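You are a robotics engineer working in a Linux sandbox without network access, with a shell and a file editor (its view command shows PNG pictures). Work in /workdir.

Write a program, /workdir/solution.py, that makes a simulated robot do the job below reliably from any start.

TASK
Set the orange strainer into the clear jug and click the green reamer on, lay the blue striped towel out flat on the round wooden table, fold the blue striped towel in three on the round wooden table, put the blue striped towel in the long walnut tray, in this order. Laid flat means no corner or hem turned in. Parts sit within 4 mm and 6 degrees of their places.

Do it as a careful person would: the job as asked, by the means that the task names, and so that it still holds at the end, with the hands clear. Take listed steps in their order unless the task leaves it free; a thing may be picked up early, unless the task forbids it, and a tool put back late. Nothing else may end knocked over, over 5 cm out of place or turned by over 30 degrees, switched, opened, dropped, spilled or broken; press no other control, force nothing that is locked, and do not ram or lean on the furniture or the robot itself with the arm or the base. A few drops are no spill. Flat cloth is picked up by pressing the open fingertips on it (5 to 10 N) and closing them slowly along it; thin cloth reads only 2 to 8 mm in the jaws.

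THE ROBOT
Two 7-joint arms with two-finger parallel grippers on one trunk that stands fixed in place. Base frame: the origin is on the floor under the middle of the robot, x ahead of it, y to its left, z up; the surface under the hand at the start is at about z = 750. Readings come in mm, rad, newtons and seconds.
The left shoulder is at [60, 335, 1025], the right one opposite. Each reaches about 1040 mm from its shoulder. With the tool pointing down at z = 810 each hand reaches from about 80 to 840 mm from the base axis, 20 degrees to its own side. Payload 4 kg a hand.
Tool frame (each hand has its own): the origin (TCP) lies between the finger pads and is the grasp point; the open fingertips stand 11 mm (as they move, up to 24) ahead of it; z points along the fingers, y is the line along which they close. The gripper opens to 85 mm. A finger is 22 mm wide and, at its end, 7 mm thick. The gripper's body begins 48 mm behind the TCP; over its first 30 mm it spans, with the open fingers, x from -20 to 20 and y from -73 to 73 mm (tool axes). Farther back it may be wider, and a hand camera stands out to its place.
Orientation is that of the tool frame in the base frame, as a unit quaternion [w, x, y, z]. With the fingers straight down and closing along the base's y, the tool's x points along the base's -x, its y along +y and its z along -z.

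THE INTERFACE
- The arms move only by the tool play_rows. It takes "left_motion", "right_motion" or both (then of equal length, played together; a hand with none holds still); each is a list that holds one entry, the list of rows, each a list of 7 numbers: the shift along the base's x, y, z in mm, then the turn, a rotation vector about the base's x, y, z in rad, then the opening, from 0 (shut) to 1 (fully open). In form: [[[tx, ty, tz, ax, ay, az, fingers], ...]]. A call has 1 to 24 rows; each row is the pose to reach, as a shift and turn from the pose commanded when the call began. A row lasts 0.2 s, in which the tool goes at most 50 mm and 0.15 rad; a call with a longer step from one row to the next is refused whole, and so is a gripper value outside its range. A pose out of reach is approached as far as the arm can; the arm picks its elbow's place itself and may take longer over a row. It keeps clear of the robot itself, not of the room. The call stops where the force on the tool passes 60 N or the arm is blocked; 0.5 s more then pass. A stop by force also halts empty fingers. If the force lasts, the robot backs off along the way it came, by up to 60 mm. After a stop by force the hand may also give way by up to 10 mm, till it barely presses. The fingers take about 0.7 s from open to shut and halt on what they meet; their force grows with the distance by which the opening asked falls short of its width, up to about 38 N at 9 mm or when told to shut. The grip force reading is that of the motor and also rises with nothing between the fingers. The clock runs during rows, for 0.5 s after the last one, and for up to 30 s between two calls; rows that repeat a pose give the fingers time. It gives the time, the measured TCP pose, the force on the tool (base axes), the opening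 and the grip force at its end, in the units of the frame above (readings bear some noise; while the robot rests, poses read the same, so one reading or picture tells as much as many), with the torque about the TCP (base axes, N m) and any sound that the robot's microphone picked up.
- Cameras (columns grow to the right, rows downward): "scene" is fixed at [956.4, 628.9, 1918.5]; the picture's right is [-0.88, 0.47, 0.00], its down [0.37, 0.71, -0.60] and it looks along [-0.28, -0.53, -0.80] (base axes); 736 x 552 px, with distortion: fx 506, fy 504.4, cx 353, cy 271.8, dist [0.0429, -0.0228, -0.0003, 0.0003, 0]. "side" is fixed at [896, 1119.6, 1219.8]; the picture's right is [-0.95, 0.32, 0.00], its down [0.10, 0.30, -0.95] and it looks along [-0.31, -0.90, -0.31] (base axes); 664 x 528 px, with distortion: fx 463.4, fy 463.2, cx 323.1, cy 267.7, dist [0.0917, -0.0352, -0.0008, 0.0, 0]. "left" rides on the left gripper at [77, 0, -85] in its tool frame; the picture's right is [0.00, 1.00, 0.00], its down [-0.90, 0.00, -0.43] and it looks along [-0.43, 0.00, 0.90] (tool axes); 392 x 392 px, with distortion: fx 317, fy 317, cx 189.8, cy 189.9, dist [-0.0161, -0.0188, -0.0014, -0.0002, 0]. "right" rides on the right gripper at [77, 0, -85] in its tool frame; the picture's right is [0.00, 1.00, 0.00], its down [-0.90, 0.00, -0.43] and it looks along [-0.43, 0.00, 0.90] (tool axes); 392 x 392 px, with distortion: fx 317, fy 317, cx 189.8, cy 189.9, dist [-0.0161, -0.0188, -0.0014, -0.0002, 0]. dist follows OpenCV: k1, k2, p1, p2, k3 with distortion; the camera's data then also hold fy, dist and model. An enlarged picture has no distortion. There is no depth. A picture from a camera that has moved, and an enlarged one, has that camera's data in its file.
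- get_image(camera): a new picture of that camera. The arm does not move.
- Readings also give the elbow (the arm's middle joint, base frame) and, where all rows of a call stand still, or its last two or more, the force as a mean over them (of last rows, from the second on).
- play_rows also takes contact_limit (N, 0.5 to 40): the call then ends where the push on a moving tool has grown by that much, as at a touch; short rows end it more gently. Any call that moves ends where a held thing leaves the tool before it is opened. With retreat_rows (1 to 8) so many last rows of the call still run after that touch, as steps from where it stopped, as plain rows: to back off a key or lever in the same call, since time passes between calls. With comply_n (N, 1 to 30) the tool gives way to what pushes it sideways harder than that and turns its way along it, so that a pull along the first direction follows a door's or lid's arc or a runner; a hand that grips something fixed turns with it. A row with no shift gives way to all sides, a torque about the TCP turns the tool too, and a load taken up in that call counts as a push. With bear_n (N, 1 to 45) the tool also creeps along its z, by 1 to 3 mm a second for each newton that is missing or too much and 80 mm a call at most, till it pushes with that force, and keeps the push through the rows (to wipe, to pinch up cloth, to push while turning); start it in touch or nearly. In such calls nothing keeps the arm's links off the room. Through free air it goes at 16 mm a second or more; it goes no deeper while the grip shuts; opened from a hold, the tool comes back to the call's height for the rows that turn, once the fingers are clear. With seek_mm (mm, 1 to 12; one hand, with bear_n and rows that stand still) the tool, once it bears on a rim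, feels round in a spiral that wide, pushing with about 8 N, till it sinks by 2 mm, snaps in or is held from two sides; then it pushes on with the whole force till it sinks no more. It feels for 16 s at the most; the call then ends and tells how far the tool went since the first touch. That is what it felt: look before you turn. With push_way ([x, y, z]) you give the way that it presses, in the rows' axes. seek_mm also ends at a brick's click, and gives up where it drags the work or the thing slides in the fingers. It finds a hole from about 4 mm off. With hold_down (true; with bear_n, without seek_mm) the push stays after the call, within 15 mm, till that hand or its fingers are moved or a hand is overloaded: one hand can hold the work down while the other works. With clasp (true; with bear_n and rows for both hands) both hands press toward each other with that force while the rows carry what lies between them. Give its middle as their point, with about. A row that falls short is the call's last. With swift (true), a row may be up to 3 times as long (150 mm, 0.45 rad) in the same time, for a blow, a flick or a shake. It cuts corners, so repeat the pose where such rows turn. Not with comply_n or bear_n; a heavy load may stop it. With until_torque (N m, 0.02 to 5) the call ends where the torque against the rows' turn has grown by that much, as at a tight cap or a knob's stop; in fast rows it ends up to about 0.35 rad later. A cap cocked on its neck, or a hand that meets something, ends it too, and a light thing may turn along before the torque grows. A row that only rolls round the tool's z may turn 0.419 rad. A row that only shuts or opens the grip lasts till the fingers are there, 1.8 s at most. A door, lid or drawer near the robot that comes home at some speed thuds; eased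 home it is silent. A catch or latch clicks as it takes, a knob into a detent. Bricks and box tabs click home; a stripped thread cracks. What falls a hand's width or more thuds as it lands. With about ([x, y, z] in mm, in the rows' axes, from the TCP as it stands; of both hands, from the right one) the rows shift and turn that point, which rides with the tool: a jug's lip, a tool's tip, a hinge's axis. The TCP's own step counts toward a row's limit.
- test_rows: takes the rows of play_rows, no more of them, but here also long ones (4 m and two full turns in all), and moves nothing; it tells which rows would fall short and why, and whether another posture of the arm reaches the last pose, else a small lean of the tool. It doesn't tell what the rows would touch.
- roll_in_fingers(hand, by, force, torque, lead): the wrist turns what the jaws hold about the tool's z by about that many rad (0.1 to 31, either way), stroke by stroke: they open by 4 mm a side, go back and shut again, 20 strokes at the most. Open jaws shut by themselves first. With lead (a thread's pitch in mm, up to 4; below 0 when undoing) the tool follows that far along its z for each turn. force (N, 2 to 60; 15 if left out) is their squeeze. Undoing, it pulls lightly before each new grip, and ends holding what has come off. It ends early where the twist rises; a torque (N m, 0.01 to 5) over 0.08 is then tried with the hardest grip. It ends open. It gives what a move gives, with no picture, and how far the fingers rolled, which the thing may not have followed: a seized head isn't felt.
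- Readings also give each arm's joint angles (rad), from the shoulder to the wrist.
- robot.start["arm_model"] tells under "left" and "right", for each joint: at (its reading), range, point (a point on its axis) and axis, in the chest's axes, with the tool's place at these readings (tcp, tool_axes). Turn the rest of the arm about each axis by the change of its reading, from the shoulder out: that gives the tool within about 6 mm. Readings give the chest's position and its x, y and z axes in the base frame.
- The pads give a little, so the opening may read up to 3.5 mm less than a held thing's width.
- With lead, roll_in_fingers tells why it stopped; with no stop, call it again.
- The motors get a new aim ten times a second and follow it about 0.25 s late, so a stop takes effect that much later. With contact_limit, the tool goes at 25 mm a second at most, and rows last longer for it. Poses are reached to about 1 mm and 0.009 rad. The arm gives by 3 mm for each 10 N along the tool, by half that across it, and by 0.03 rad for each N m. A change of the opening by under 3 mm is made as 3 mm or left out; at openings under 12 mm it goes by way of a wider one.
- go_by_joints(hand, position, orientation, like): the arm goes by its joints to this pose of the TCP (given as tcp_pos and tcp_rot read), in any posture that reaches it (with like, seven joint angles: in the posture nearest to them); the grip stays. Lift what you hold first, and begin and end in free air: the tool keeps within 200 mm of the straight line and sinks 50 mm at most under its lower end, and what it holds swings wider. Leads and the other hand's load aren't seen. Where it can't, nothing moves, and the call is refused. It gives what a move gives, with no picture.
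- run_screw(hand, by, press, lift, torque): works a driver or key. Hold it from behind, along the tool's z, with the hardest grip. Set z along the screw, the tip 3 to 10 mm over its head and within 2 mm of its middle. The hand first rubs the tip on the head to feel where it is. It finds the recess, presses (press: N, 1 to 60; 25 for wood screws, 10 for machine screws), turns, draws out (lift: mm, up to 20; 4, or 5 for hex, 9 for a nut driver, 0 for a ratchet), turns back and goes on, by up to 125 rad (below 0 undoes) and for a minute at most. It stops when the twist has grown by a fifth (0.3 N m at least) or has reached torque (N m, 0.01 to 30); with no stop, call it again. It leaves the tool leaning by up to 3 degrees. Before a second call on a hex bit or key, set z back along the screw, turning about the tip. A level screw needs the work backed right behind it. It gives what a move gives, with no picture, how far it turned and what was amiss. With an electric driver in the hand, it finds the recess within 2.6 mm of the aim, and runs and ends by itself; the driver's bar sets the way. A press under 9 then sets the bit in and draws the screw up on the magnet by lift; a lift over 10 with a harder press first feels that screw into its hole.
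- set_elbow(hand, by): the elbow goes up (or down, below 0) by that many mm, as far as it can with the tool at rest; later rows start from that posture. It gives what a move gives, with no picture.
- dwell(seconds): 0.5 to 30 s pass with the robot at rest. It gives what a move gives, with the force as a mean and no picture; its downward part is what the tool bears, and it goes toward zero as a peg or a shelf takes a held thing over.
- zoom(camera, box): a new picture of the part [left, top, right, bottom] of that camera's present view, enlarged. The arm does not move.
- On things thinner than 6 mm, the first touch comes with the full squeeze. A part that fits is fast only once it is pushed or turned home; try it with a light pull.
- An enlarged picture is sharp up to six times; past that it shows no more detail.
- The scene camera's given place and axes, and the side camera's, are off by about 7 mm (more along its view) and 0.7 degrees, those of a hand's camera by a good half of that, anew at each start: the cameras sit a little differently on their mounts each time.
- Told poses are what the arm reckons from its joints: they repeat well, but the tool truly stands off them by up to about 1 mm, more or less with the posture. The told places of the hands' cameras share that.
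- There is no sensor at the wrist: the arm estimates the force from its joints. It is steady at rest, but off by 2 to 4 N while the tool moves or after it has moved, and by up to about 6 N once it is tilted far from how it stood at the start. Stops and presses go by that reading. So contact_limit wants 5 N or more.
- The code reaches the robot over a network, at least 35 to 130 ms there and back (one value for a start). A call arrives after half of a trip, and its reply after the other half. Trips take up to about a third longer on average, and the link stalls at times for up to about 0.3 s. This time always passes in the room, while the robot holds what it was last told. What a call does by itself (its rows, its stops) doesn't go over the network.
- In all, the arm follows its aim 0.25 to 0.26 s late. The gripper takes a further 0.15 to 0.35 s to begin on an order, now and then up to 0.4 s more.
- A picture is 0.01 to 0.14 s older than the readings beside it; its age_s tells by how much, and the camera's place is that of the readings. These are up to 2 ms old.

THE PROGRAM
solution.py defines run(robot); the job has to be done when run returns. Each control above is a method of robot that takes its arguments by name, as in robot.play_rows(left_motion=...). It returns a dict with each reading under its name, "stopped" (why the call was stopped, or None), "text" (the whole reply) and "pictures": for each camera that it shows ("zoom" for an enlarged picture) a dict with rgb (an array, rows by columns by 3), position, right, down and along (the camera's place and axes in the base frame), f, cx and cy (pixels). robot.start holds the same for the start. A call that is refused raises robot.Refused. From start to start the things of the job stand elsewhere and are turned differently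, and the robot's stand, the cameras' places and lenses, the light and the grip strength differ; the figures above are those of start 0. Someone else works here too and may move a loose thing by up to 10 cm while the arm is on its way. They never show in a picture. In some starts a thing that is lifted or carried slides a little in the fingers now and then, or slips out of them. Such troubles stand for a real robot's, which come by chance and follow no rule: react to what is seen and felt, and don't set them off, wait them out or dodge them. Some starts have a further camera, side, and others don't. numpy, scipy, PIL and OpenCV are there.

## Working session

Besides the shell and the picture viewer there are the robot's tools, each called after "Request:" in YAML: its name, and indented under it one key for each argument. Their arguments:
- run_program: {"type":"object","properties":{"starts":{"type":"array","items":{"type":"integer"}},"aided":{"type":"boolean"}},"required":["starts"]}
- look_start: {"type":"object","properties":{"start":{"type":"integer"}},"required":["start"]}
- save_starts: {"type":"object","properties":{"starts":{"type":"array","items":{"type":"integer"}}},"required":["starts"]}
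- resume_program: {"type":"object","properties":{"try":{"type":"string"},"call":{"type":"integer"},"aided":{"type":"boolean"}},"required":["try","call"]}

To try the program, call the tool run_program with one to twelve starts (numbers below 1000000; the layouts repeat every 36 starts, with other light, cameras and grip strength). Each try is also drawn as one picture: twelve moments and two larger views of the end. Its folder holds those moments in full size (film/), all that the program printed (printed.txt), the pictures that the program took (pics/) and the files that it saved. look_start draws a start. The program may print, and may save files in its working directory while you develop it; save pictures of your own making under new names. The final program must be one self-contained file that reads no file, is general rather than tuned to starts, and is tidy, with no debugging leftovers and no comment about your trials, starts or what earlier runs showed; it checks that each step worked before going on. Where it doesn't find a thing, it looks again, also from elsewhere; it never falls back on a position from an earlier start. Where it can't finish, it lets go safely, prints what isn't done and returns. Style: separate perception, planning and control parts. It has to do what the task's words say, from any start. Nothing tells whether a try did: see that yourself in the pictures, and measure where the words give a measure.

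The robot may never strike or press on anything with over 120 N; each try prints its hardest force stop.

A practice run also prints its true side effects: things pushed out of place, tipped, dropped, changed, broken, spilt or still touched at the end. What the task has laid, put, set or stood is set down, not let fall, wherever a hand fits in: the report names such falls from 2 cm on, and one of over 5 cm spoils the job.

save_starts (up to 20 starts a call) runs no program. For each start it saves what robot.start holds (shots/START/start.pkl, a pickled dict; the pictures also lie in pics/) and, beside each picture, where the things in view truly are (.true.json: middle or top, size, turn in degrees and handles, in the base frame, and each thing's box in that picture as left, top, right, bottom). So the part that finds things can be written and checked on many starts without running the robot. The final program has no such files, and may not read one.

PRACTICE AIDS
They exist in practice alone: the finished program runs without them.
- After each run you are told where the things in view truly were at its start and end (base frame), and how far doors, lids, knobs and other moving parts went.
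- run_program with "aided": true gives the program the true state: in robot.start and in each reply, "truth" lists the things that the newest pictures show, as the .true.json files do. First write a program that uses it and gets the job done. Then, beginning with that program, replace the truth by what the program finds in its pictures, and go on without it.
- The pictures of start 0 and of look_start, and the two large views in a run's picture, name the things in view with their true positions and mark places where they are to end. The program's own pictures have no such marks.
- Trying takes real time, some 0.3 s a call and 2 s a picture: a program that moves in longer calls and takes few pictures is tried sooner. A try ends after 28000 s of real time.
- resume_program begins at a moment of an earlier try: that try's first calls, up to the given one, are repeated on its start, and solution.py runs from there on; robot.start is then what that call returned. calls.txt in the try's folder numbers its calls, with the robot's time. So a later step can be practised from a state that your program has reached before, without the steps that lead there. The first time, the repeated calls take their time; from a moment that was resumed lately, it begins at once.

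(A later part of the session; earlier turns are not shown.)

Request:
run_program:
  starts: [0,1,12,13,24,7,29,4]
  aided: true

```text
start 0: the program crashed; ended at 367 s after 208 calls; force stops 0; side effects: press strainer on the floor; press reamer on the floor; picture: runs/036_start0/film.png
truly, at the start (base frame, mm): press jug middle [566.0, -41.0, 784.0], turned -90.0 degrees; press strainer middle [651.0, -41.0, 767.0], turned -90.0 degrees; reamer middle [606.0, 44.0, 776.0], turned -90.0 degrees; blue striped towel middle [536.0, -268.0, 770.0], its own corners [[426.0, -225.0, 756.0], [435.0, -333.0, 753.0], [564.0, -295.0, 780.0], [633.0, -205.0, 751.0]], 24% lying open; round wooden table top [783.0, -281.0, 750.0], turned -90.0 degrees; long walnut tray inside top [671.0, -556.0, 755.0], turned -90.0 degrees; press tray middle [606.0, -1.0, 756.0], turned -90.0 degrees
truly, at the end (base frame, mm): press jug middle [568.0, -39.0, 784.0], turned -89.0 degrees; press strainer middle [-47.0, -310.0, 13.0], turned -132.0 degrees; reamer middle [-47.0, -310.0, 34.0], turned 175.0 degrees; blue striped towel middle [536.0, -268.0, 770.0], its own corners [[426.0, -225.0, 756.0], [435.0, -333.0, 753.0], [564.0, -295.0, 780.0], [633.0, -205.0, 751.0]], 24% lying open; round wooden table top [783.0, -281.0, 750.0], turned -90.0 degrees; long walnut tray inside top [671.0, -556.0, 755.0], turned -90.0 degrees
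Trying anew: the reamer was not found
Trying anew: the reamer was not found
Trying anew: the reamer was not found
Trying anew: the reamer was not found
Trying anew: the reamer was not found
Trying anew: the reamer was not found
Trying anew: the reamer was not found
Trying anew: the reamer was not found
Traceback (most recent call last):
  File "solution.py", line 1599, in run
    PressWork(w).assemble()
    ~~~~~~~~~~~~~~~~~~~~~^^
  File "solution.py", line 1243, in assemble
    raise StepFailed("the press could not be assembled")
<run_path>.StepFailed: the press could not be assembled

start 1: the program crashed; ended at 403 s after 212 calls; force stops 0; side effects: none; picture: runs/036_start1/film.png
truly, at the start (base frame, mm): press jug middle [516.0, 59.0, 784.0], turned -90.0 degrees; press strainer middle [601.0, 59.0, 767.0], turned -90.0 degrees; reamer middle [556.0, 144.0, 776.0], turned -90.0 degrees; blue striped towel middle [486.0, -168.0, 770.0], its own corners [[376.0, -125.0, 756.0], [385.0, -233.0, 753.0], [514.0, -195.0, 780.0], [583.0, -105.0, 751.0]], 24% lying open; round wooden table top [733.0, -181.0, 750.0], turned -90.0 degrees; long walnut tray inside top [621.0, -456.0, 755.0], turned -90.0 degrees; press tray middle [556.0, 99.0, 756.0], turned -90.0 degrees; long walnut tray middle [621.0, -456.0, 762.0], turned -90.0 degrees
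truly, at the end (base frame, mm): press jug middle [518.0, 59.0, 784.0], turned -94.0 degrees; press strainer middle [424.0, 32.0, 781.0], turned -153.0 degrees; reamer middle [412.0, 43.0, 767.0], turned 96.0 degrees; blue striped towel middle [486.0, -168.0, 770.0], its own corners [[376.0, -125.0, 756.0], [385.0, -233.0, 753.0], [514.0, -195.0, 780.0], [583.0, -105.0, 751.0]], 24% lying open; round wooden table top [733.0, -181.0, 750.0], turned -90.0 degrees; long walnut tray inside top [621.0, -456.0, 755.0], turned -90.0 degrees
Trying anew: the reamer was not found
Trying anew: the reamer was not found
Trying anew: the reamer was not found
Trying anew: the reamer was not found
Trying anew: the reamer was not found
Trying anew: the reamer was not found
Trying anew: the reamer was not found
Trying anew: the reamer was not found
Traceback (most recent call last):
  File "solution.py", line 1599, in run
    PressWork(w).assemble()
    ~~~~~~~~~~~~~~~~~~~~~^^
  File "solution.py", line 1243, in assemble
    raise StepFailed("the press could not be assembled")
<run_path>.StepFailed: the press could not be assembled

start 12: the program crashed; ended at 394 s after 208 calls; force stops 0; side effects: none; picture: runs/036_start12/film.png
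truly, at the start (base frame, mm): press jug middle [616.0, -141.0, 784.0], turned -90.0 degrees; press strainer middle [701.0, -141.0, 767.0], turned -90.0 degrees; reamer middle [656.0, -56.0, 776.0], turned -90.0 degrees; blue striped towel middle [586.0, -368.0, 770.0], its own corners [[476.0, -325.0, 756.0], [485.0, -433.0, 753.0], [614.0, -395.0, 780.0], [683.0, -305.0, 751.0]], 24% lying open; round wooden table top [833.0, -381.0, 750.0], turned -90.0 degrees; long walnut tray inside top [721.0, -656.0, 755.0], turned -90.0 degrees; press tray middle [656.0, -101.0, 756.0], turned -90.0 degrees
truly, at the end (base frame, mm): press jug middle [615.0, -143.0, 784.0], turned -92.0 degrees; press strainer middle [470.0, -89.0, 777.0], turned 29.0 degrees; reamer middle [488.0, -71.0, 765.0], turned 149.0 degrees; blue striped towel middle [586.0, -368.0, 770.0], its own corners [[476.0, -325.0, 756.0], [485.0, -433.0, 753.0], [614.0, -395.0, 780.0], [683.0, -305.0, 751.0]], 24% lying open; round wooden table top [833.0, -381.0, 750.0], turned -90.0 degrees; long walnut tray inside top [721.0, -656.0, 755.0], turned -90.0 degrees; checked napkin middle [348.0, 536.0, 619.0], its own corners [[449.0, 600.0, 601.0], [445.0, 515.0, 601.0], [367.0, 398.0, 601.0], [273.0, 579.0, 605.0]], 29% lying open
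Trying anew: the reamer was not found
Trying anew: the reamer was not found
Trying anew: the reamer was not found
Trying anew: the reamer was not found
Trying anew: the reamer was not found
Trying anew: the reamer was not found
Trying anew: the reamer was not found
Trying anew: the reamer was not found
Traceback (most recent call last):
  File "solution.py", line 1599, in run
    PressWork(w).assemble()
    ~~~~~~~~~~~~~~~~~~~~~^^
  File "solution.py", line 1243, in assemble
    raise StepFailed("the press could not be assembled")
<run_path>.StepFailed: the press could not be assembled

start 13: the program crashed; ended at 176 s after 100 calls; force stops 0; side effects: none; picture: runs/036_start13/film.png
truly, at the start (base frame, mm): press jug middle [666.0, 9.0, 784.0], turned -90.0 degrees; press strainer middle [751.0, 9.0, 767.0], turned -90.0 degrees; reamer middle [706.0, 94.0, 776.0], turned -90.0 degrees; blue striped towel middle [636.0, -218.0, 770.0], its own corners [[526.0, -175.0, 756.0], [535.0, -283.0, 753.0], [664.0, -245.0, 780.0], [733.0, -155.0, 751.0]], 24% lying open; round wooden table top [883.0, -231.0, 750.0], turned -90.0 degrees; long walnut tray inside top [771.0, -506.0, 755.0], turned -90.0 degrees
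truly, at the end (base frame, mm): press jug middle [670.0, 9.0, 784.0], turned -88.0 degrees; press strainer middle [669.0, 9.0, 817.0], turned -91.0 degrees; reamer middle [670.0, 9.0, 839.0], turned -134.0 degrees; blue striped towel middle [636.0, -218.0, 770.0], its own corners [[526.0, -175.0, 756.0], [535.0, -283.0, 753.0], [664.0, -245.0, 780.0], [733.0, -155.0, 751.0]], 24% lying open; round wooden table top [883.0, -231.0, 750.0], turned -90.0 degrees; long walnut tray inside top [771.0, -506.0, 755.0], turned -90.0 degrees; press tray middle [706.0, 49.0, 756.0], turned -90.0 degrees
Trying anew: the reamer is not clicked on
Trying anew: the reamer is not clicked on
Trying anew: the reamer is not clicked on
Trying anew: the reamer is not clicked on
Trying anew: the reamer is not clicked on
Trying anew: the reamer is not clicked on
Trying anew: the reamer is not clicked on
Trying anew: the reamer is not clicked on
Traceback (most recent call last):
  File "solution.py", line 1599, in run
    PressWork(w).assemble()
    ~~~~~~~~~~~~~~~~~~~~~^^
  File "solution.py", line 1243, in assemble
    raise StepFailed("the press could not be assembled")
<run_path>.StepFailed: the press could not be assembled

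start 24: the program crashed; ended at 401 s after 223 calls; force stops 0; side effects: press strainer is still touched; picture: runs/036_start24/film.png
truly, at the start (base frame, mm): press jug middle [666.0, 59.0, 784.0], turned -90.0 degrees; press strainer middle [751.0, 59.0, 767.0], turned -90.0 degrees; reamer middle [706.0, 144.0, 776.0], turned -90.0 degrees; blue striped towel middle [636.0, -168.0, 770.0], its own corners [[526.0, -125.0, 756.0], [535.0, -233.0, 753.0], [664.0, -195.0, 780.0], [733.0, -105.0, 751.0]], 24% lying open; round wooden table top [883.0, -181.0, 750.0], turned -90.0 degrees; long walnut tray inside top [771.0, -456.0, 755.0], turned -90.0 degrees; press tray middle [706.0, 99.0, 756.0], turned -90.0 degrees
truly, at the end (base frame, mm): press jug middle [679.0, 68.0, 784.0], turned -91.0 degrees; press strainer middle [681.0, 70.0, 855.0], turned -42.0 degrees; reamer middle [707.0, 145.0, 776.0], turned -89.0 degrees; blue striped towel middle [636.0, -168.0, 770.0], its own corners [[526.0, -125.0, 756.0], [535.0, -233.0, 753.0], [664.0, -195.0, 780.0], [733.0, -105.0, 751.0]], 24% lying open; round wooden table top [883.0, -181.0, 750.0], turned -90.0 degrees; long walnut tray inside top [771.0, -456.0, 755.0], turned -90.0 degrees; press tray middle [707.0, 101.0, 756.0], turned -89.0 degrees
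Trying anew: the strainer does not go into its place
Trying anew: the reamer was not found
Trying anew: the reamer was not found
Trying anew: the reamer was not found
Trying anew: the strainer does not go into its place
Traceback (most recent call last):
  File "solution.py", line 1232, in assemble
    self.seat_strainer()
    ~~~~~~~~~~~~~~~~~~^^
  File "solution.py", line 1217, in seat_strainer
    self.set_on_base()
    ~~~~~~~~~~~~~~~~^^
  File "solution.py", line 1544, in g
    try: r=f(self,*a,**k)
           ~^^^^^^^^^^^^^
  File "solution.py", line 1188, in set_on_base
    raise StepFailed(f"the {part.name} does not go into its place")
<run_path>.StepFailed: the strainer does not go into its place

During handling of the above exception, another exception occurred:

Traceback (most recent call last):
  File "solution.py", line 1599, in run
    PressWork(w).assemble()
    ~~~~~~~~~~~~~~~~~~~~~^^
  File "solution.py", line 1242, in assemble
    self.put_back()
    ~~~~~~~~~~~~~^^
  File "solution.py", line 1544, in g
    try: r=f(self,*a,**k)
           ~^^^^^^^^^^^^^
  File "solution.py", line 1202, in put_back
    pose = self.pose_holding_at(spot)
  File "solution.py", line 1160, in pose_holding_at
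    return altered(self.place.choose("right", (poses, ((poses[:, YAW] - self.arms.pose["right"][YAW]) / 60) ** 2)),
                   ~~~~~~~~~~~~~~~~~^^^^^^^^^^^^^^^^^^^^^^^^^^^^^^^^^^^^^^^^^^^^^^^^^^^^^^^^^^^^^^^^^^^^^^^^^^^^^^
  File "solution.py", line 984, in choose
    return self.planner.best(hand, choices, self.arms.pose[OTHER[hand]])[0]
           ~~~~~~~~~~~~~~~~~^^^^^^^^^^^^^^^^^^^^^^^^^^^^^^^^^^^^^^^^^^^^
  File "solution.py", line 696, in best
    raise StepFailed(f"the {hand} hand finds no way to {np.round(poses[0, PLACE])}")
<run_path>.StepFailed: the right hand finds no way to [761.  91. 758.]

start 7: the program crashed; ended at 371 s after 202 calls; force stops 0; side effects: press strainer on the floor; press reamer on the floor; picture: runs/036_start7/film.png
truly, at the start (base frame, mm): press jug middle [566.0, 9.0, 784.0], turned -90.0 degrees; press strainer middle [651.0, 9.0, 767.0], turned -90.0 degrees; reamer middle [606.0, 94.0, 776.0], turned -90.0 degrees; blue striped towel middle [536.0, -218.0, 770.0], its own corners [[426.0, -175.0, 756.0], [435.0, -283.0, 753.0], [564.0, -245.0, 780.0], [633.0, -155.0, 751.0]], 24% lying open; round wooden table top [783.0, -231.0, 750.0], turned -90.0 degrees; long walnut tray inside top [671.0, -506.0, 755.0], turned -90.0 degrees; press tray middle [606.0, 49.0, 756.0], turned -90.0 degrees
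truly, at the end (base frame, mm): press jug middle [570.0, 14.0, 784.0], turned -90.0 degrees; press strainer middle [388.0, 123.0, 13.0], turned -30.0 degrees; reamer middle [298.0, -252.0, 16.0], turned 113.0 degrees; blue striped towel middle [536.0, -218.0, 770.0], its own corners [[426.0, -175.0, 756.0], [435.0, -283.0, 753.0], [564.0, -245.0, 780.0], [633.0, -155.0, 751.0]], 24% lying open; round wooden table top [783.0, -231.0, 750.0], turned -90.0 degrees; long walnut tray inside top [671.0, -506.0, 755.0], turned -90.0 degrees; press tray middle [606.0, 49.0, 756.0], turned -90.0 degrees
Trying anew: the strainer does not go into its place
Trying anew: the hand missed the reamer
Trying anew: the reamer was not found
Trying anew: the strainer was not found
Trying anew: the strainer was not found
Trying anew: an arm fell short of its path
Trying anew: an arm fell short of its path
Trying anew: an arm fell short of its path
Traceback (most recent call last):
  File "solution.py", line 1599, in run
    PressWork(w).assemble()
    ~~~~~~~~~~~~~~~~~~~~~^^
  File "solution.py", line 1243, in assemble
    raise StepFailed("the press could not be assembled")
<run_path>.StepFailed: the press could not be assembled

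start 29: the program crashed; ended at 284 s after 129 calls; force stops 0; side effects: none; picture: runs/036_start29/film.png
truly, at the start (base frame, mm): press jug middle [516.0, 9.0, 784.0], turned -90.0 degrees; press strainer middle [601.0, 9.0, 767.0], turned -90.0 degrees; reamer middle [556.0, 94.0, 776.0], turned -90.0 degrees; blue striped towel middle [486.0, -218.0, 770.0], its own corners [[376.0, -175.0, 756.0], [385.0, -283.0, 753.0], [514.0, -245.0, 780.0], [583.0, -155.0, 751.0]], 24% lying open; round wooden table top [733.0, -231.0, 750.0], turned -90.0 degrees; long walnut tray inside top [621.0, -506.0, 755.0], turned -90.0 degrees; press tray middle [556.0, 49.0, 756.0], turned -90.0 degrees; long walnut tray middle [621.0, -506.0, 762.0], turned -90.0 degrees
truly, at the end (base frame, mm): press jug middle [515.0, 12.0, 784.0], turned -92.0 degrees; press strainer middle [514.0, 12.0, 817.0], turned -180.0 degrees; reamer middle [558.0, 95.0, 776.0], turned -90.0 degrees; blue striped towel middle [486.0, -218.0, 770.0], its own corners [[376.0, -175.0, 756.0], [385.0, -283.0, 753.0], [514.0, -245.0, 780.0], [583.0, -155.0, 751.0]], 24% lying open; round wooden table top [733.0, -231.0, 750.0], turned -90.0 degrees; long walnut tray inside top [621.0, -506.0, 755.0], turned -90.0 degrees; press tray middle [558.0, 50.0, 756.0], turned -90.0 degrees
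Trying anew: the strainer does not go into its place
Trying anew: the strainer does not sit in the jug
Trying anew: the hand missed the strainer
Trying anew: the hand missed the strainer
Trying anew: the hand missed the strainer
Trying anew: the hand missed the strainer
Trying anew: the hand missed the strainer
Trying anew: the hand missed the strainer
Traceback (most recent call last):
  File "solution.py", line 1599, in run
    PressWork(w).assemble()
    ~~~~~~~~~~~~~~~~~~~~~^^
  File "solution.py", line 1243, in assemble
    raise StepFailed("the press could not be assembled")
<run_path>.StepFailed: the press could not be assembled

start 4: the program crashed; ended at 350 s after 192 calls; force stops 0; side effects: none; picture: runs/036_start4/film.png
truly, at the start (base frame, mm): press jug middle [666.0, 9.0, 784.0], turned -90.0 degrees; press strainer middle [751.0, 9.0, 767.0], turned -90.0 degrees; reamer middle [706.0, 94.0, 776.0], turned -90.0 degrees; blue striped towel middle [636.0, -218.0, 770.0], its own corners [[526.0, -175.0, 756.0], [535.0, -283.0, 753.0], [664.0, -245.0, 780.0], [733.0, -155.0, 751.0]], 24% lying open; round wooden table top [883.0, -231.0, 750.0], turned -90.0 degrees; long walnut tray inside top [771.0, -506.0, 755.0], turned -90.0 degrees; press tray middle [706.0, 49.0, 756.0], turned -90.0 degrees
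truly, at the end (base frame, mm): press jug middle [665.0, 9.0, 784.0], turned -89.0 degrees; press strainer middle [771.0, -110.0, 763.0], turned 14.0 degrees; reamer middle [515.0, -148.0, 766.0], turned 156.0 degrees; blue striped towel middle [636.0, -219.0, 769.0], its own corners [[530.0, -188.0, 751.0], [535.0, -283.0, 753.0], [664.0, -244.0, 780.0], [736.0, -153.0, 752.0]], 24% lying open; round wooden table top [883.0, -231.0, 750.0], turned -90.0 degrees; long walnut tray inside top [771.0, -506.0, 755.0], turned -90.0 degrees; press tray middle [706.0, 49.0, 756.0], turned -90.0 degrees
Trying anew: the right hand finds no way to [ 262. -272.  847.]
Trying anew: the strainer was not found
Trying anew: the strainer was not found
Trying anew: the strainer was not found
Trying anew: the strainer was not found
Trying anew: the strainer was not found
Trying anew: the strainer was not found
Trying anew: the strainer was not found
Traceback (most recent call last):
  File "solution.py", line 1599, in run
    PressWork(w).assemble()
    ~~~~~~~~~~~~~~~~~~~~~^^
  File "solution.py", line 1243, in assemble
    raise StepFailed("the press could not be assembled")
<run_path>.StepFailed: the press could not be assembled
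```

```bash
cd /workdir; sed -n 1,95p runs/036_start0/log.txt | cut -c1-230
```

```text
      1    5.0 n19 | l [ 414.1  267.9 1052.9] F[-0.5 -1.4  0.7] w85.1 g0 s3 | r [ 481.2  -75.7 1161.7] F[-0.8 -0.9 -1. ] w85.1 g0 s-16
      2    9.3 n19 | l [ 389.7  425.3 1028.6] F[-1.1 -2.7  1.2] w85.1 g0 s-0 | r [ 554.    38.5 1259.7] F[-0.1 -0.3 -2.7] w85.1 g0 s-11
      4   12.0 n9 | r [ 567.2 -244.3 1261.1] F[ 0.  0. -1.] w85.1 g0 s-3
      6   14.6 n9 | r [ 568.  -532.2 1260.5] F[-1.1 -0.5 -2.6] w85.1 g0 s1
table [ 780.4 -279.2] [('press tray', array([-174.6,  274.2]), np.float64(-0.75)), ('walnut tray', array([-113.3, -277.7]), np.float64(0.0))]
>> calibrate call 7 t15
      8   20.4 n16 | r [576.2   8.5 943.9] F[-0.9  0.9 -1.8] w85.1 g0 s2
     10   24.4 n15 | r [594.5 -11.2 946.7] F[-0.8  1.7 -1. ] w85.1 g0 s-16
     11   28.1 n15 | r [604.1 -37.3 944.5] F[-0.4  0.3 -1.1] w85.1 g0 s-34
     13   29.9 elbow right 34 -> s-15 
     14   33.6 n14 | r [577.5 -21.9 944.6] F[ 1.4 -0.5 -1.9] w85.1 g0 s2
   mount [ 0.3 -0.2  0.2  0.  -0.  -0. ] 0.37 3  j0.66 j0.64 j0.64 s0.73 s0.69 s0.70 r0.90 r0.91 r0.90
   parts j [563.5 -42.1 754. ] e[-2.5 -1.1  0. ] s [649.9 -43.4 754. ] e[-1.1 -2.4  0. ] r [604.   43.2 754. ] e[-2.  -0.8  0. ] |  j0.64 s0.71 r0.90 s0.00
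>> take call 15 t34
>> locate call 15 t34
     16   36.7 n6 | r [620.2 -58.2 850.2] F[-0.8 -0.5 -1. ] w85.1 g0 s2
   parts s [649.5 -42.2 754. ] e[-1.5 -1.2  0. ] r [605.   41.9 754. ] e[-1.  -2.1  0. ] |  j0.32 s0.73 r0.80 s0.00
     18   41.6 n18 | r [649.8 -42.3 868.6] F[-0.5  0.4 -1.9] w85.1 g0 s19
     19   43.2 n5 | r [649.5 -42.  816.9] F[ 0.1 -0.3  0.2] w85.1 g0 s19
     20   47.3 n18 | r [649.1 -42.4 782.6] F[ 0.2 -1.5  0.6] w85.1 g0 s19
     21   49.0 n1 | r [649.3 -42.2 783. ] F[ 0.2 -1.5  2.1] w62.1 g38 s19
     22   50.6 n5 | r [649.  -42.4 868.3] F[ 0.1  1.  -1.9] w62.1 g37 s20
>> set_on_base call 22 t51
>> locate call 22 t51
     23   54.5 n15 | r [512.9 -71.  896.6] F[ 0.1  0.  -1.6] w62.1 g38 s4
   parts j [565.6 -40.5 754. ] e[-0.4  0.5  0. ] |  j0.66 r0.19
     25   56.4 n5 | r [565.6 -39.7 856.6] F[ 0.7  0.6 -1.2] w61.6 g36 s5
     26   59.8 n15 | r [566.1 -40.6 835.1] F[-0.8  1.2 -0.6] w61.6 g36 s5 stopped in row 14 (right hand): CONTACT
     27   61.1 n5 | r [566.4 -40.3 835.3] F[ 0.1  0.5 -0.1] w61.6 g36 s5 stopped in row 4 (right hand): CONTACT
     28   62.6 n5 | r [566.7 -39.4 835. ] F[ 0.   0.5 -0.9] w61.6 g36 s5 stopped in row 5 (right hand): CONTACT
     29   63.9 n5 | r [566.5 -39.3 835.2] F[0.2 0.2 0.1] w61.6 g36 s5 stopped in row 4 (right hand): CONTACT
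>> release call 29 t64
     30   64.6 n1 | r [565.6 -40.6 835.4] F[ 0.3  1.3 -1.3] w61.6 g36 s5
     31   65.8 n1 | r [565.7 -40.5 835.4] F[ 0.1  1.3 -1.5] w75.5 g0 s5
     32   67.4 n5 | r [565.8 -40.3 890.3] F[ 0.1  0.9 -2.1] w75.5 g0 s5
>> sits_true call 32 t67
>> locate call 32 t67
     33   69.9 n8 | r [536.1 -57.3 900.5] F[-0.5  0.7 -0.3] w83.5 g0 s2
   parts j [565.7 -40.6 754. ] e[-1.3 -0.6  0. ] s [565.7 -40.6 804. ] e[-1.3 -0.6  0. ] r [604.5  43.7 754. ] e[-1.5 -0.3  0. ] |  j0.25 s0.43 r0.92 s0.76 r0.57
     35   72.6 n7 | r [507.  -75.  899.1] F[-0.9 -0.5 -1.5] w83.5 g0 s0
== sits_true -> True
>> take call 36 t73
>> locate call 36 t73
     37   75.4 n8 | r [576.8  24.5 868.7] F[0.6 0.9 0.2] w83.5 g0 s4
   parts r [639.9  -1.  754. ] e[-1.1 -1.   0. ] |  s0.74 j0.26 j0.24 s0.09 r0.91 s0.00
     39   77.9 n6 | r [610.1 -17.7 868.7] F[-0.6 -0.4 -2.4] w83.5 g0 s4
   parts r [639.7  -1.  754. ] e[-1.3 -1.   0. ] |  j0.26 s0.09 r0.90 s0.04
     41   81.5 n12 | r [639.   -1.2 880.1] F[-0.7 -0.8 -1.8] w54.7 g0 s11
     42   83.0 n5 | r [638.9  -1.4 819.7] F[-0.3 -0.1  0.2] w54.4 g0 s11
     43   87.2 n18 | r [639.1  -1.7 785.2] F[0.  0.1 0. ] w54.4 g0 s11
     44   88.5 n1 | r [639.1  -1.7 785.2] F[-0.3  0.   0. ] w33.3 g38 s11
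     45   90.1 n5 | r [639.4  -1.8 880. ] F[-0.5 -0.3 -1.5] w33.3 g38 s11
>> set_on_base call 45 t90
>> locate call 45 t90
     46   92.5 n8 | r [514.4 -71.  911.7] F[ 0.6 -0.3 -1.6] w33.6 g38 s4
   parts j [567.2 -39.8 754. ] e[0.2 0.2 0. ] s [567.2 -39.8 804. ] e[0.2 0.2 0. ] |  j0.27 s0.44 s0.78
     48   94.2 n4 | r [566.4 -40.5 875. ] F[ 0.5 -0.2  0.3] w33.6 g38 s5
     49   98.2 n17 | r [566.6 -40.2 847.9] F[-0.3  0.1  0.7] w33.6 g38 s5 stopped in row 17 (right hand): CONTACT
     50   99.6 n4 | r [566.8 -40.1 847.7] F[-0.5 -0.8  0.2] w33.6 g38 s5 stopped in row 4 (right hand): CONTACT
     51  101.0 n4 | r [567.2 -39.9 847.9] F[-0.1 -0.5  0.5] w33.6 g37 s5 stopped in row 4 (right hand): CONTACT
     52  102.5 n4 | r [567.1 -40.2 847.9] F[ 0.2 -0.5  0.6] w33.6 g38 s5 stopped in row 4 (right hand): CONTACT
>> push_home call 52 t102
     53  105.6 n13 | r [567.3 -39.3 846. ] F[-1.8 -2.  16.8] w33.6 g38 s5 heard: snap
      J [-13.   6.   4. 103.  -1.  70.  17.] [34. 47.  8. 73. -7. 60.  5.] [ 104.2  346.  1443.1] [ 319.  -163.  1311.1]
>> release call 53 t106
     54  106.4 n1 | r [567.3 -39.2 846.1] F[ 0.2 -0.6  9.1] w33.6 g38 s5
     55  108.4 n1 | r [566.9 -39.5 846.2] F[ 1.   0.4 -0.5] w46.4 g0 s5
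     56  109.9 n5 | r [566.2 -40.  895.1] F[ 0.5  0.7 -2.1] w46.4 g0 s5
>> sits_true call 56 t110
>> locate call 56 t110
     57  112.5 n8 | r [537.4 -56.4 929.9] F[ 1.3 -0.5 -2.1] w85.1 g0 s2
   parts j [566.6 -38.6 754. ] e[-1.4  0.4  0. ] |  j0.63 s0.00 s0.00 r0.00 s0.00
     59  115.7 n9 | r [ 550.3  -68.4 1049.6] F[-0.4  0.8 -1.4] w85.1 g0 s-4
   parts j [566.  -38.4 754. ] e[-2.   0.6  0. ] |  j0.62 s0.00 s0.00 r0.00 s0.00
     61  120.2 n16 | r [ 469.3  -40.3 1114.4] F[ 0.7 -1.4 -2.4] w85.1 g0 s3
   parts j [566.4 -39.  754. ] e[-1.6 -0.   0. ] |  j0.67 s0.00 s0.00 r0.01 s0.00
     63  123.7 n12 | r [ 416.9 -126.9 1166.3] F[ 0.2  1.2 -3. ] w85.1 g0 s-13
   parts j [564. -41. 754.] e[-4. -2.  0.] |  j0.57 s0.00 s0.00 r0.03 s0.00
     65  126.6 n8 | r [538.2 -57.  929.4] F[-0.4  0.9 -1.8] w85.1 g0 s11
   parts j [566.7 -38.2 754. ] e[-1.3  0.8  0. ] |  j0.64 s0.00 s0.00 r0.00 s0.00
     67  129.5 n9 | r [ 549.5  -68.2 1050.3] F[ 0.9 -0.3 -2.2] w85.1 g0 s6
   parts j [566.1 -38.6 754. ] e[-1.9  0.4  0. ] |  j0.63 s0.00 s0.00 r0.00 s0.00
     69  133.9 n16 | r [ 468.6  -40.1 1113.8] F[ 0.6 -0.1 -1.7] w85.1 g0 s10
   parts j [565.1 -40.5 754. ] e[-2.9 -1.5  0. ] |  j0.65 s0.01 s0.01 r0.05 s0.01
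     71  137.4 n12 | r [ 416.9 -126.3 1165.9] F[-0.4  0.  -2.4] w85.1 g0 s-27
   parts j [564.3 -41.3 754. ] e[-3.7 -2.3  0. ] |  j0.54 s0.00 s0.00 r0.03 s0.00
!! locate: StepFailed('the reamer was not found')
!! sits_true: StepFailed('the reamer was not found')
FAILED the reamer was not found
>> put_back call 72 t137
     73  138.6 n1 | r [ 416.9 -126.4 1165.9] F[-0.1  0.  -2.2] w85.1 g0 s-27
     74  139.3 n1 | r [ 416.9 -126.4 1165.8] F[-0.2  0.1 -2.3] w85.1 g0 s-27
>> sits_true call 74 t139
>> locate call 74 t139
     75  142.6 n8 | r [538.4 -57.1 929.2] F[-0.2  0.9 -0.5] w85.1 g0 s24
```

```bash
cd /workdir && for s in 24 29 7; do echo == $s; grep -v 'elbow' runs/036_start$s/log.txt | sed -n 7,62p | cut -c1-200 | grep -v 'n[5-9] \|n1[0-9] | r .*w8[345]'; done
```

```text
== 24
     10   29.3 n22 | r [704.4  62.9 944.3] F[-0.9  1.3 -0.5] w85.2 g0 s-29
   mount [-3.2  1.6  0.2 -0.1 -0.1  0. ] 0.17 2  j0.53 j0.58 j0.53 s0.54 s0.59 s0.58 r0.57 r0.64 r0.64
   parts j [666.   59.2 754. ] e[0.  0.2 0. ] s [751.8  55.5 754. ] e[ 0.8 -3.5  0. ] |  j0.54 s0.58 r0.64 s0.02
>> take call 13 t33
>> locate call 13 t33
   parts s [752.5  56.5 754. ] e[ 1.5 -2.5  0. ] r [706.6 143.9 754. ] e[ 0.6 -0.1  0. ] |  j0.30 s0.67 r0.71 s0.03
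     16   39.3 n4 | r [751.9  56.6 867.3] F[-0.1  1.8  1.9] w85.2 g0 s-12
     19   47.2 n1 | r [752.2  56.6 782.7] F[-1.8  2.4 -0.1] w62.8 g29 s-11
>> set_on_base call 20 t49
>> locate call 20 t49
   parts j [668.1  60.2 754. ] e[2.1 1.2 0. ] |  j0.60 r0.06
     24   56.9 n15 | r [668.4  60.7 842.6] F[-1.6  0.6  1.8] w62.8 g28 s-15 stopped in row 11 (right hand): CONTACT
     28   63.0 n3 | r [667.6  60.1 870.7] F[-2.9  0.4  0. ] w62.8 g28 s-15
>> locate call 28 t63
   parts j [668.5  60.6 754. ] e[2.5 1.6 0. ] |  j0.61 r0.06
     32   69.8 n15 | r [668.2  60.1 842.6] F[-1.1  1.5  2.5] w62.8 g28 s-14 stopped in row 11 (right hand): CONTACT
     36   76.2 n3 | r [668.5  61.1 871.3] F[ 0.2  1.5 -0.4] w62.8 g28 s-14
>> locate call 36 t76
   parts j [669.  61. 754.] e[2. 1. 0.] |  j0.60 r0.11
     40   83.2 n15 | r [669.3  61.3 842.3] F[-0.7 -0.3  2.6] w62.8 g28 s-14 stopped in row 12 (right hand): CONTACT
     44   89.2 n3 | r [667.9  60.4 871. ] F[-1.5  1.   0.6] w62.8 g27 s-14
!! set_on_base: StepFailed('the strainer does not go into its place')
FAILED the strainer does not go into its place
>> put_back call 44 t89
     46   95.3 n15 | r [761.8  44.9 783.7] F[-0.9  2.5  1.2] w62.8 g28 s-12 stopped in row 15 (right hand): CONTACT
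     47   97.0 n4 | r [761.3  44.8 783.6] F[-1.   1.9  1.8] w62.8 g28 s-11 stopped in row 4 (right hand): CONTACT
     48   98.7 n4 | r [761.3  44.5 783.8] F[-0.2  1.6  1.5] w62.8 g28 s-11 stopped in row 4 (right hand): CONTACT
     49  100.2 n4 | r [761.4  44.3 783.7] F[-0.8  2.1  1.5] w62.8 g28 s-12 stopped in row 4 (right hand): CONTACT
>> release call 49 t100
     50  101.1 n1 | r [761.2  43.3 783.8] F[-1.4  2.7  1.1] w62.8 g28 s-12
     51  102.3 n1 | r [761.1  43.2 783.6] F[-1.3  2.6 -0.1] w75.6 g0 s-12
     53  105.2 n1 | r [761.2  43.8 838.9] F[-1.6  2.5 -0.1] w85.2 g0 s-12
== 29
   mount [ 1.6 -3.9  0.8 -0.1  0.1 -0. ] 0.33 3  j0.44 j0.50 j0.40 s0.63 s0.55 s0.55 r0.72 r0.77 r0.73
   parts j [517.7   9.4 754. ] e[1.7 0.4 0. ] s [599.2  10.4 754. ] e[-1.8  1.4  0. ] r [555.9  92.4 754. ] e[-0.1 -1.6  0. ] |  j0.42 s0.54 r0.73 s0.02
>> take call 15 t37
>> locate call 15 t37
   parts s [601.3   8.2 754. ] e[ 0.3 -0.8  0. ] r [559.3  88.2 754. ] e[ 3.3 -5.8  0. ] |  j0.26 s0.48 r0.78 s0.04
     21   52.5 n1 | r [601.1   7.4 782.3] F[-0.9 -0.9  0.9] w62.8 g27 s19
>> set_on_base call 22 t55
>> locate call 22 t55
     23   58.9 n15 | r [469.6 -25.4 895.7] F[-0.3 -1.3  0.8] w62.8 g26 s2
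   parts j [514.8   6.3 754. ] e[-1.2 -2.7  0. ] |  j0.47 r0.29
     25   61.5 n4 | r [515.    6.  855.8] F[ 0.9 -1.8 -0.1] w62.8 g27 s2
     26   64.2 n15 | r [515.6   6.2 842.2] F[-0.2 -0.1  1.7] w62.8 g26 s2 stopped in row 11 (right hand): CONTACT
     30   69.6 n3 | r [514.5   5.9 871.1] F[-0.6 -1.4  1.5] w62.8 g27 s2
>> locate call 30 t70
     31   71.3 n4 | r [467.6 -29.  895.3] F[-0.8 -0.8  0.6] w62.8 g26 s1
   parts j [514.    7.1 754. ] e[-2.  -1.9  0. ] |  j0.48 r0.19
     34   76.2 n15 | r [513.8   6.6 840.6] F[-0.6 -2.1  0.3] w62.8 g27 s1 stopped in row 11 (right hand): CONTACT
     38   82.0 n3 | r [513.7   7.  871.3] F[ 0.7 -1.   0.7] w62.8 g27 s2
>> locate call 38 t82
     39   83.5 n4 | r [466.2 -28.4 895. ] F[ 1.9 -2.5  0.4] w62.8 g27 s1
   parts j [513.3   4.7 754. ] e[-1.7 -2.3  0. ] |  j0.42 r0.17
     41   85.4 n4 | r [513.1   4.4 856.2] F[-0.3 -2.   1.1] w62.8 g27 s1
     42   88.3 n15 | r [513.3   4.4 840.1] F[ 0.1 -1.5  2.8] w62.8 g26 s2 stopped in row 11 (right hand): CONTACT
     46   94.0 n3 | r [513.5   4.9 870.1] F[ 0.2 -0.3 -0.2] w62.8 g26 s1
!! set_on_base: StepFailed('the strainer does not go into its place')
FAILED the strainer does not go into its place
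>> put_back call 46 t94
     47   98.0 n12 | r [601.5  22.5 806.2] F[ 0.6 -0.8  0.3] w62.8 g27 s11
     48  101.2 n15 | r [602.   21.9 786.7] F[ 0.2 -0.6  3.1] w62.8 g26 s11 stopped in row 13 (right hand): CONTACT
     50  104.7 n4 | r [601.8  22.6 781.6] F[-0.6  0.7  0.5] w62.8 g27 s11 stopped in row 4 (right hand): CONTACT
     51  106.0 n3 | r [601.4  22.1 781.7] F[0.1 0.4 2.6] w62.8 g27 s10 stopped in row 3 (right hand): CONTACT
>> release call 51 t106
     52  107.0 n1 | r [600.9  22.6 782.6] F[ 0.7 -1.1  1.7] w62.8 g26 s11
     53  108.2 n1 | r [601.   22.5 782.8] F[ 0.7 -1.1  1.9] w74.8 g0 s11
     55  111.0 n1 | r [601.5  22.3 837.8] F[ 0.  -0.8 -0.1] w84.8 g0 s11
== 7
   mount [-2.5  4.8  0.1 -0.3  0.1  0. ] 0.22 3  j0.55 j0.59 j0.59 s0.70 s0.69 s0.69 r0.85 r0.86 r0.85
   parts j [564.6  10.3 754. ] e[-1.4  1.3  0. ] s [651.3   8.5 754. ] e[ 0.3 -0.5  0. ] r [605.7  96.3 754. ] e[-0.3  2.3  0. ] |  j0.60 s0.69 r0.85 s0.02
>> take call 16 t39
>> locate call 16 t39
   parts s [650.3   9.8 754. ] e[-0.7  0.8  0. ] r [605.4  95.7 754. ] e[-0.6  1.7  0. ] |  j0.30 s0.71 r0.83 s0.03
     22   54.9 n1 | r [650.4  10.1 782.4] F[ 1.5 -1.   1.2] w62.6 g43 s14
>> set_on_base call 23 t56
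>> locate call 23 t56
     24   61.5 n17 | r [516.7 -22.5 894.7] F[1.6 0.3 1. ] w62.6 g42 s2
   parts j [566.8  11.5 754. ] e[0.8 2.5 0. ] |  j0.58 r0.00
     27   66.1 n15 | r [567.8  11.8 842.2] F[0.3 1.2 1.3] w62.6 g42 s2 stopped in row 10 (right hand): CONTACT
     30   70.0 n3 | r [566.4  10.9 871.4] F[ 0.2 -0.2  0.4] w62.6 g42 s2
>> locate call 30 t70
   parts j [566.9  11.6 754. ] e[0.9 2.6 0. ] |  j0.58 r0.00
     34   76.9 n15 | r [567.   11.2 839.3] F[ 0.2 -0.2  0.9] w62.6 g43 s2 stopped in row 12 (right hand): CONTACT
     38   82.2 n3 | r [566.   10.6 870.3] F[-0.3  0.3 -0.3] w62.6 g42 s1
>> locate call 38 t82
   parts j [567.3  12.4 754. ] e[0.3 2.4 0. ] |  j0.57 r0.00
     42   89.8 n15 | r [566.4  12.9 839.3] F[0.8 0.3 1.7] w62.6 g42 s1 stopped in row 12 (right hand): CONTACT
     46   95.3 n3 | r [566.9  11.6 869.9] F[ 0.9 -0.2 -0.2] w62.6 g42 s1
!! set_on_base: StepFailed('the strainer does not go into its place')
FAILED the strainer does not go into its place
>> put_back call 46 t95
     47  100.0 n18 | r [662.1  -4.6 805.9] F[ 1.1  1.  -0.8] w62.6 g42 s10
     48  103.7 n15 | r [662.8  -4.3 782.8] F[ 2.7 -1.2  0.2] w62.6 g42 s10 stopped in row 15 (right hand): CONTACT
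     49  105.0 n3 | r [662.1  -4.3 782.6] F[ 2.2 -0.3  0.3] w62.6 g42 s10 stopped in row 3 (right hand): CONTACT
     50  106.4 n3 | r [662.5  -5.  782.5] F[2.1 0.  0.4] w62.6 g43 s10 stopped in row 3 (right hand): CONTACT
     51  107.7 n3 | r [662.9  -3.6 782.6] F[1.9 0.  0.2] w62.6 g42 s10 stopped in row 3 (right hand): CONTACT
>> release call 51 t108
     52  108.5 n1 | r [662.7  -4.6 782.4] F[ 2.   0.1 -0.4] w62.6 g42 s10
     53  109.6 n1 | r [662.7  -4.6 782.4] F[ 2.2  0.  -0.6] w75.1 g0 s10
     55  112.3 n1 | r [662.1  -4.7 837.4] F[ 0.8 -0.7  0.1] w85.3 g0 s9
```

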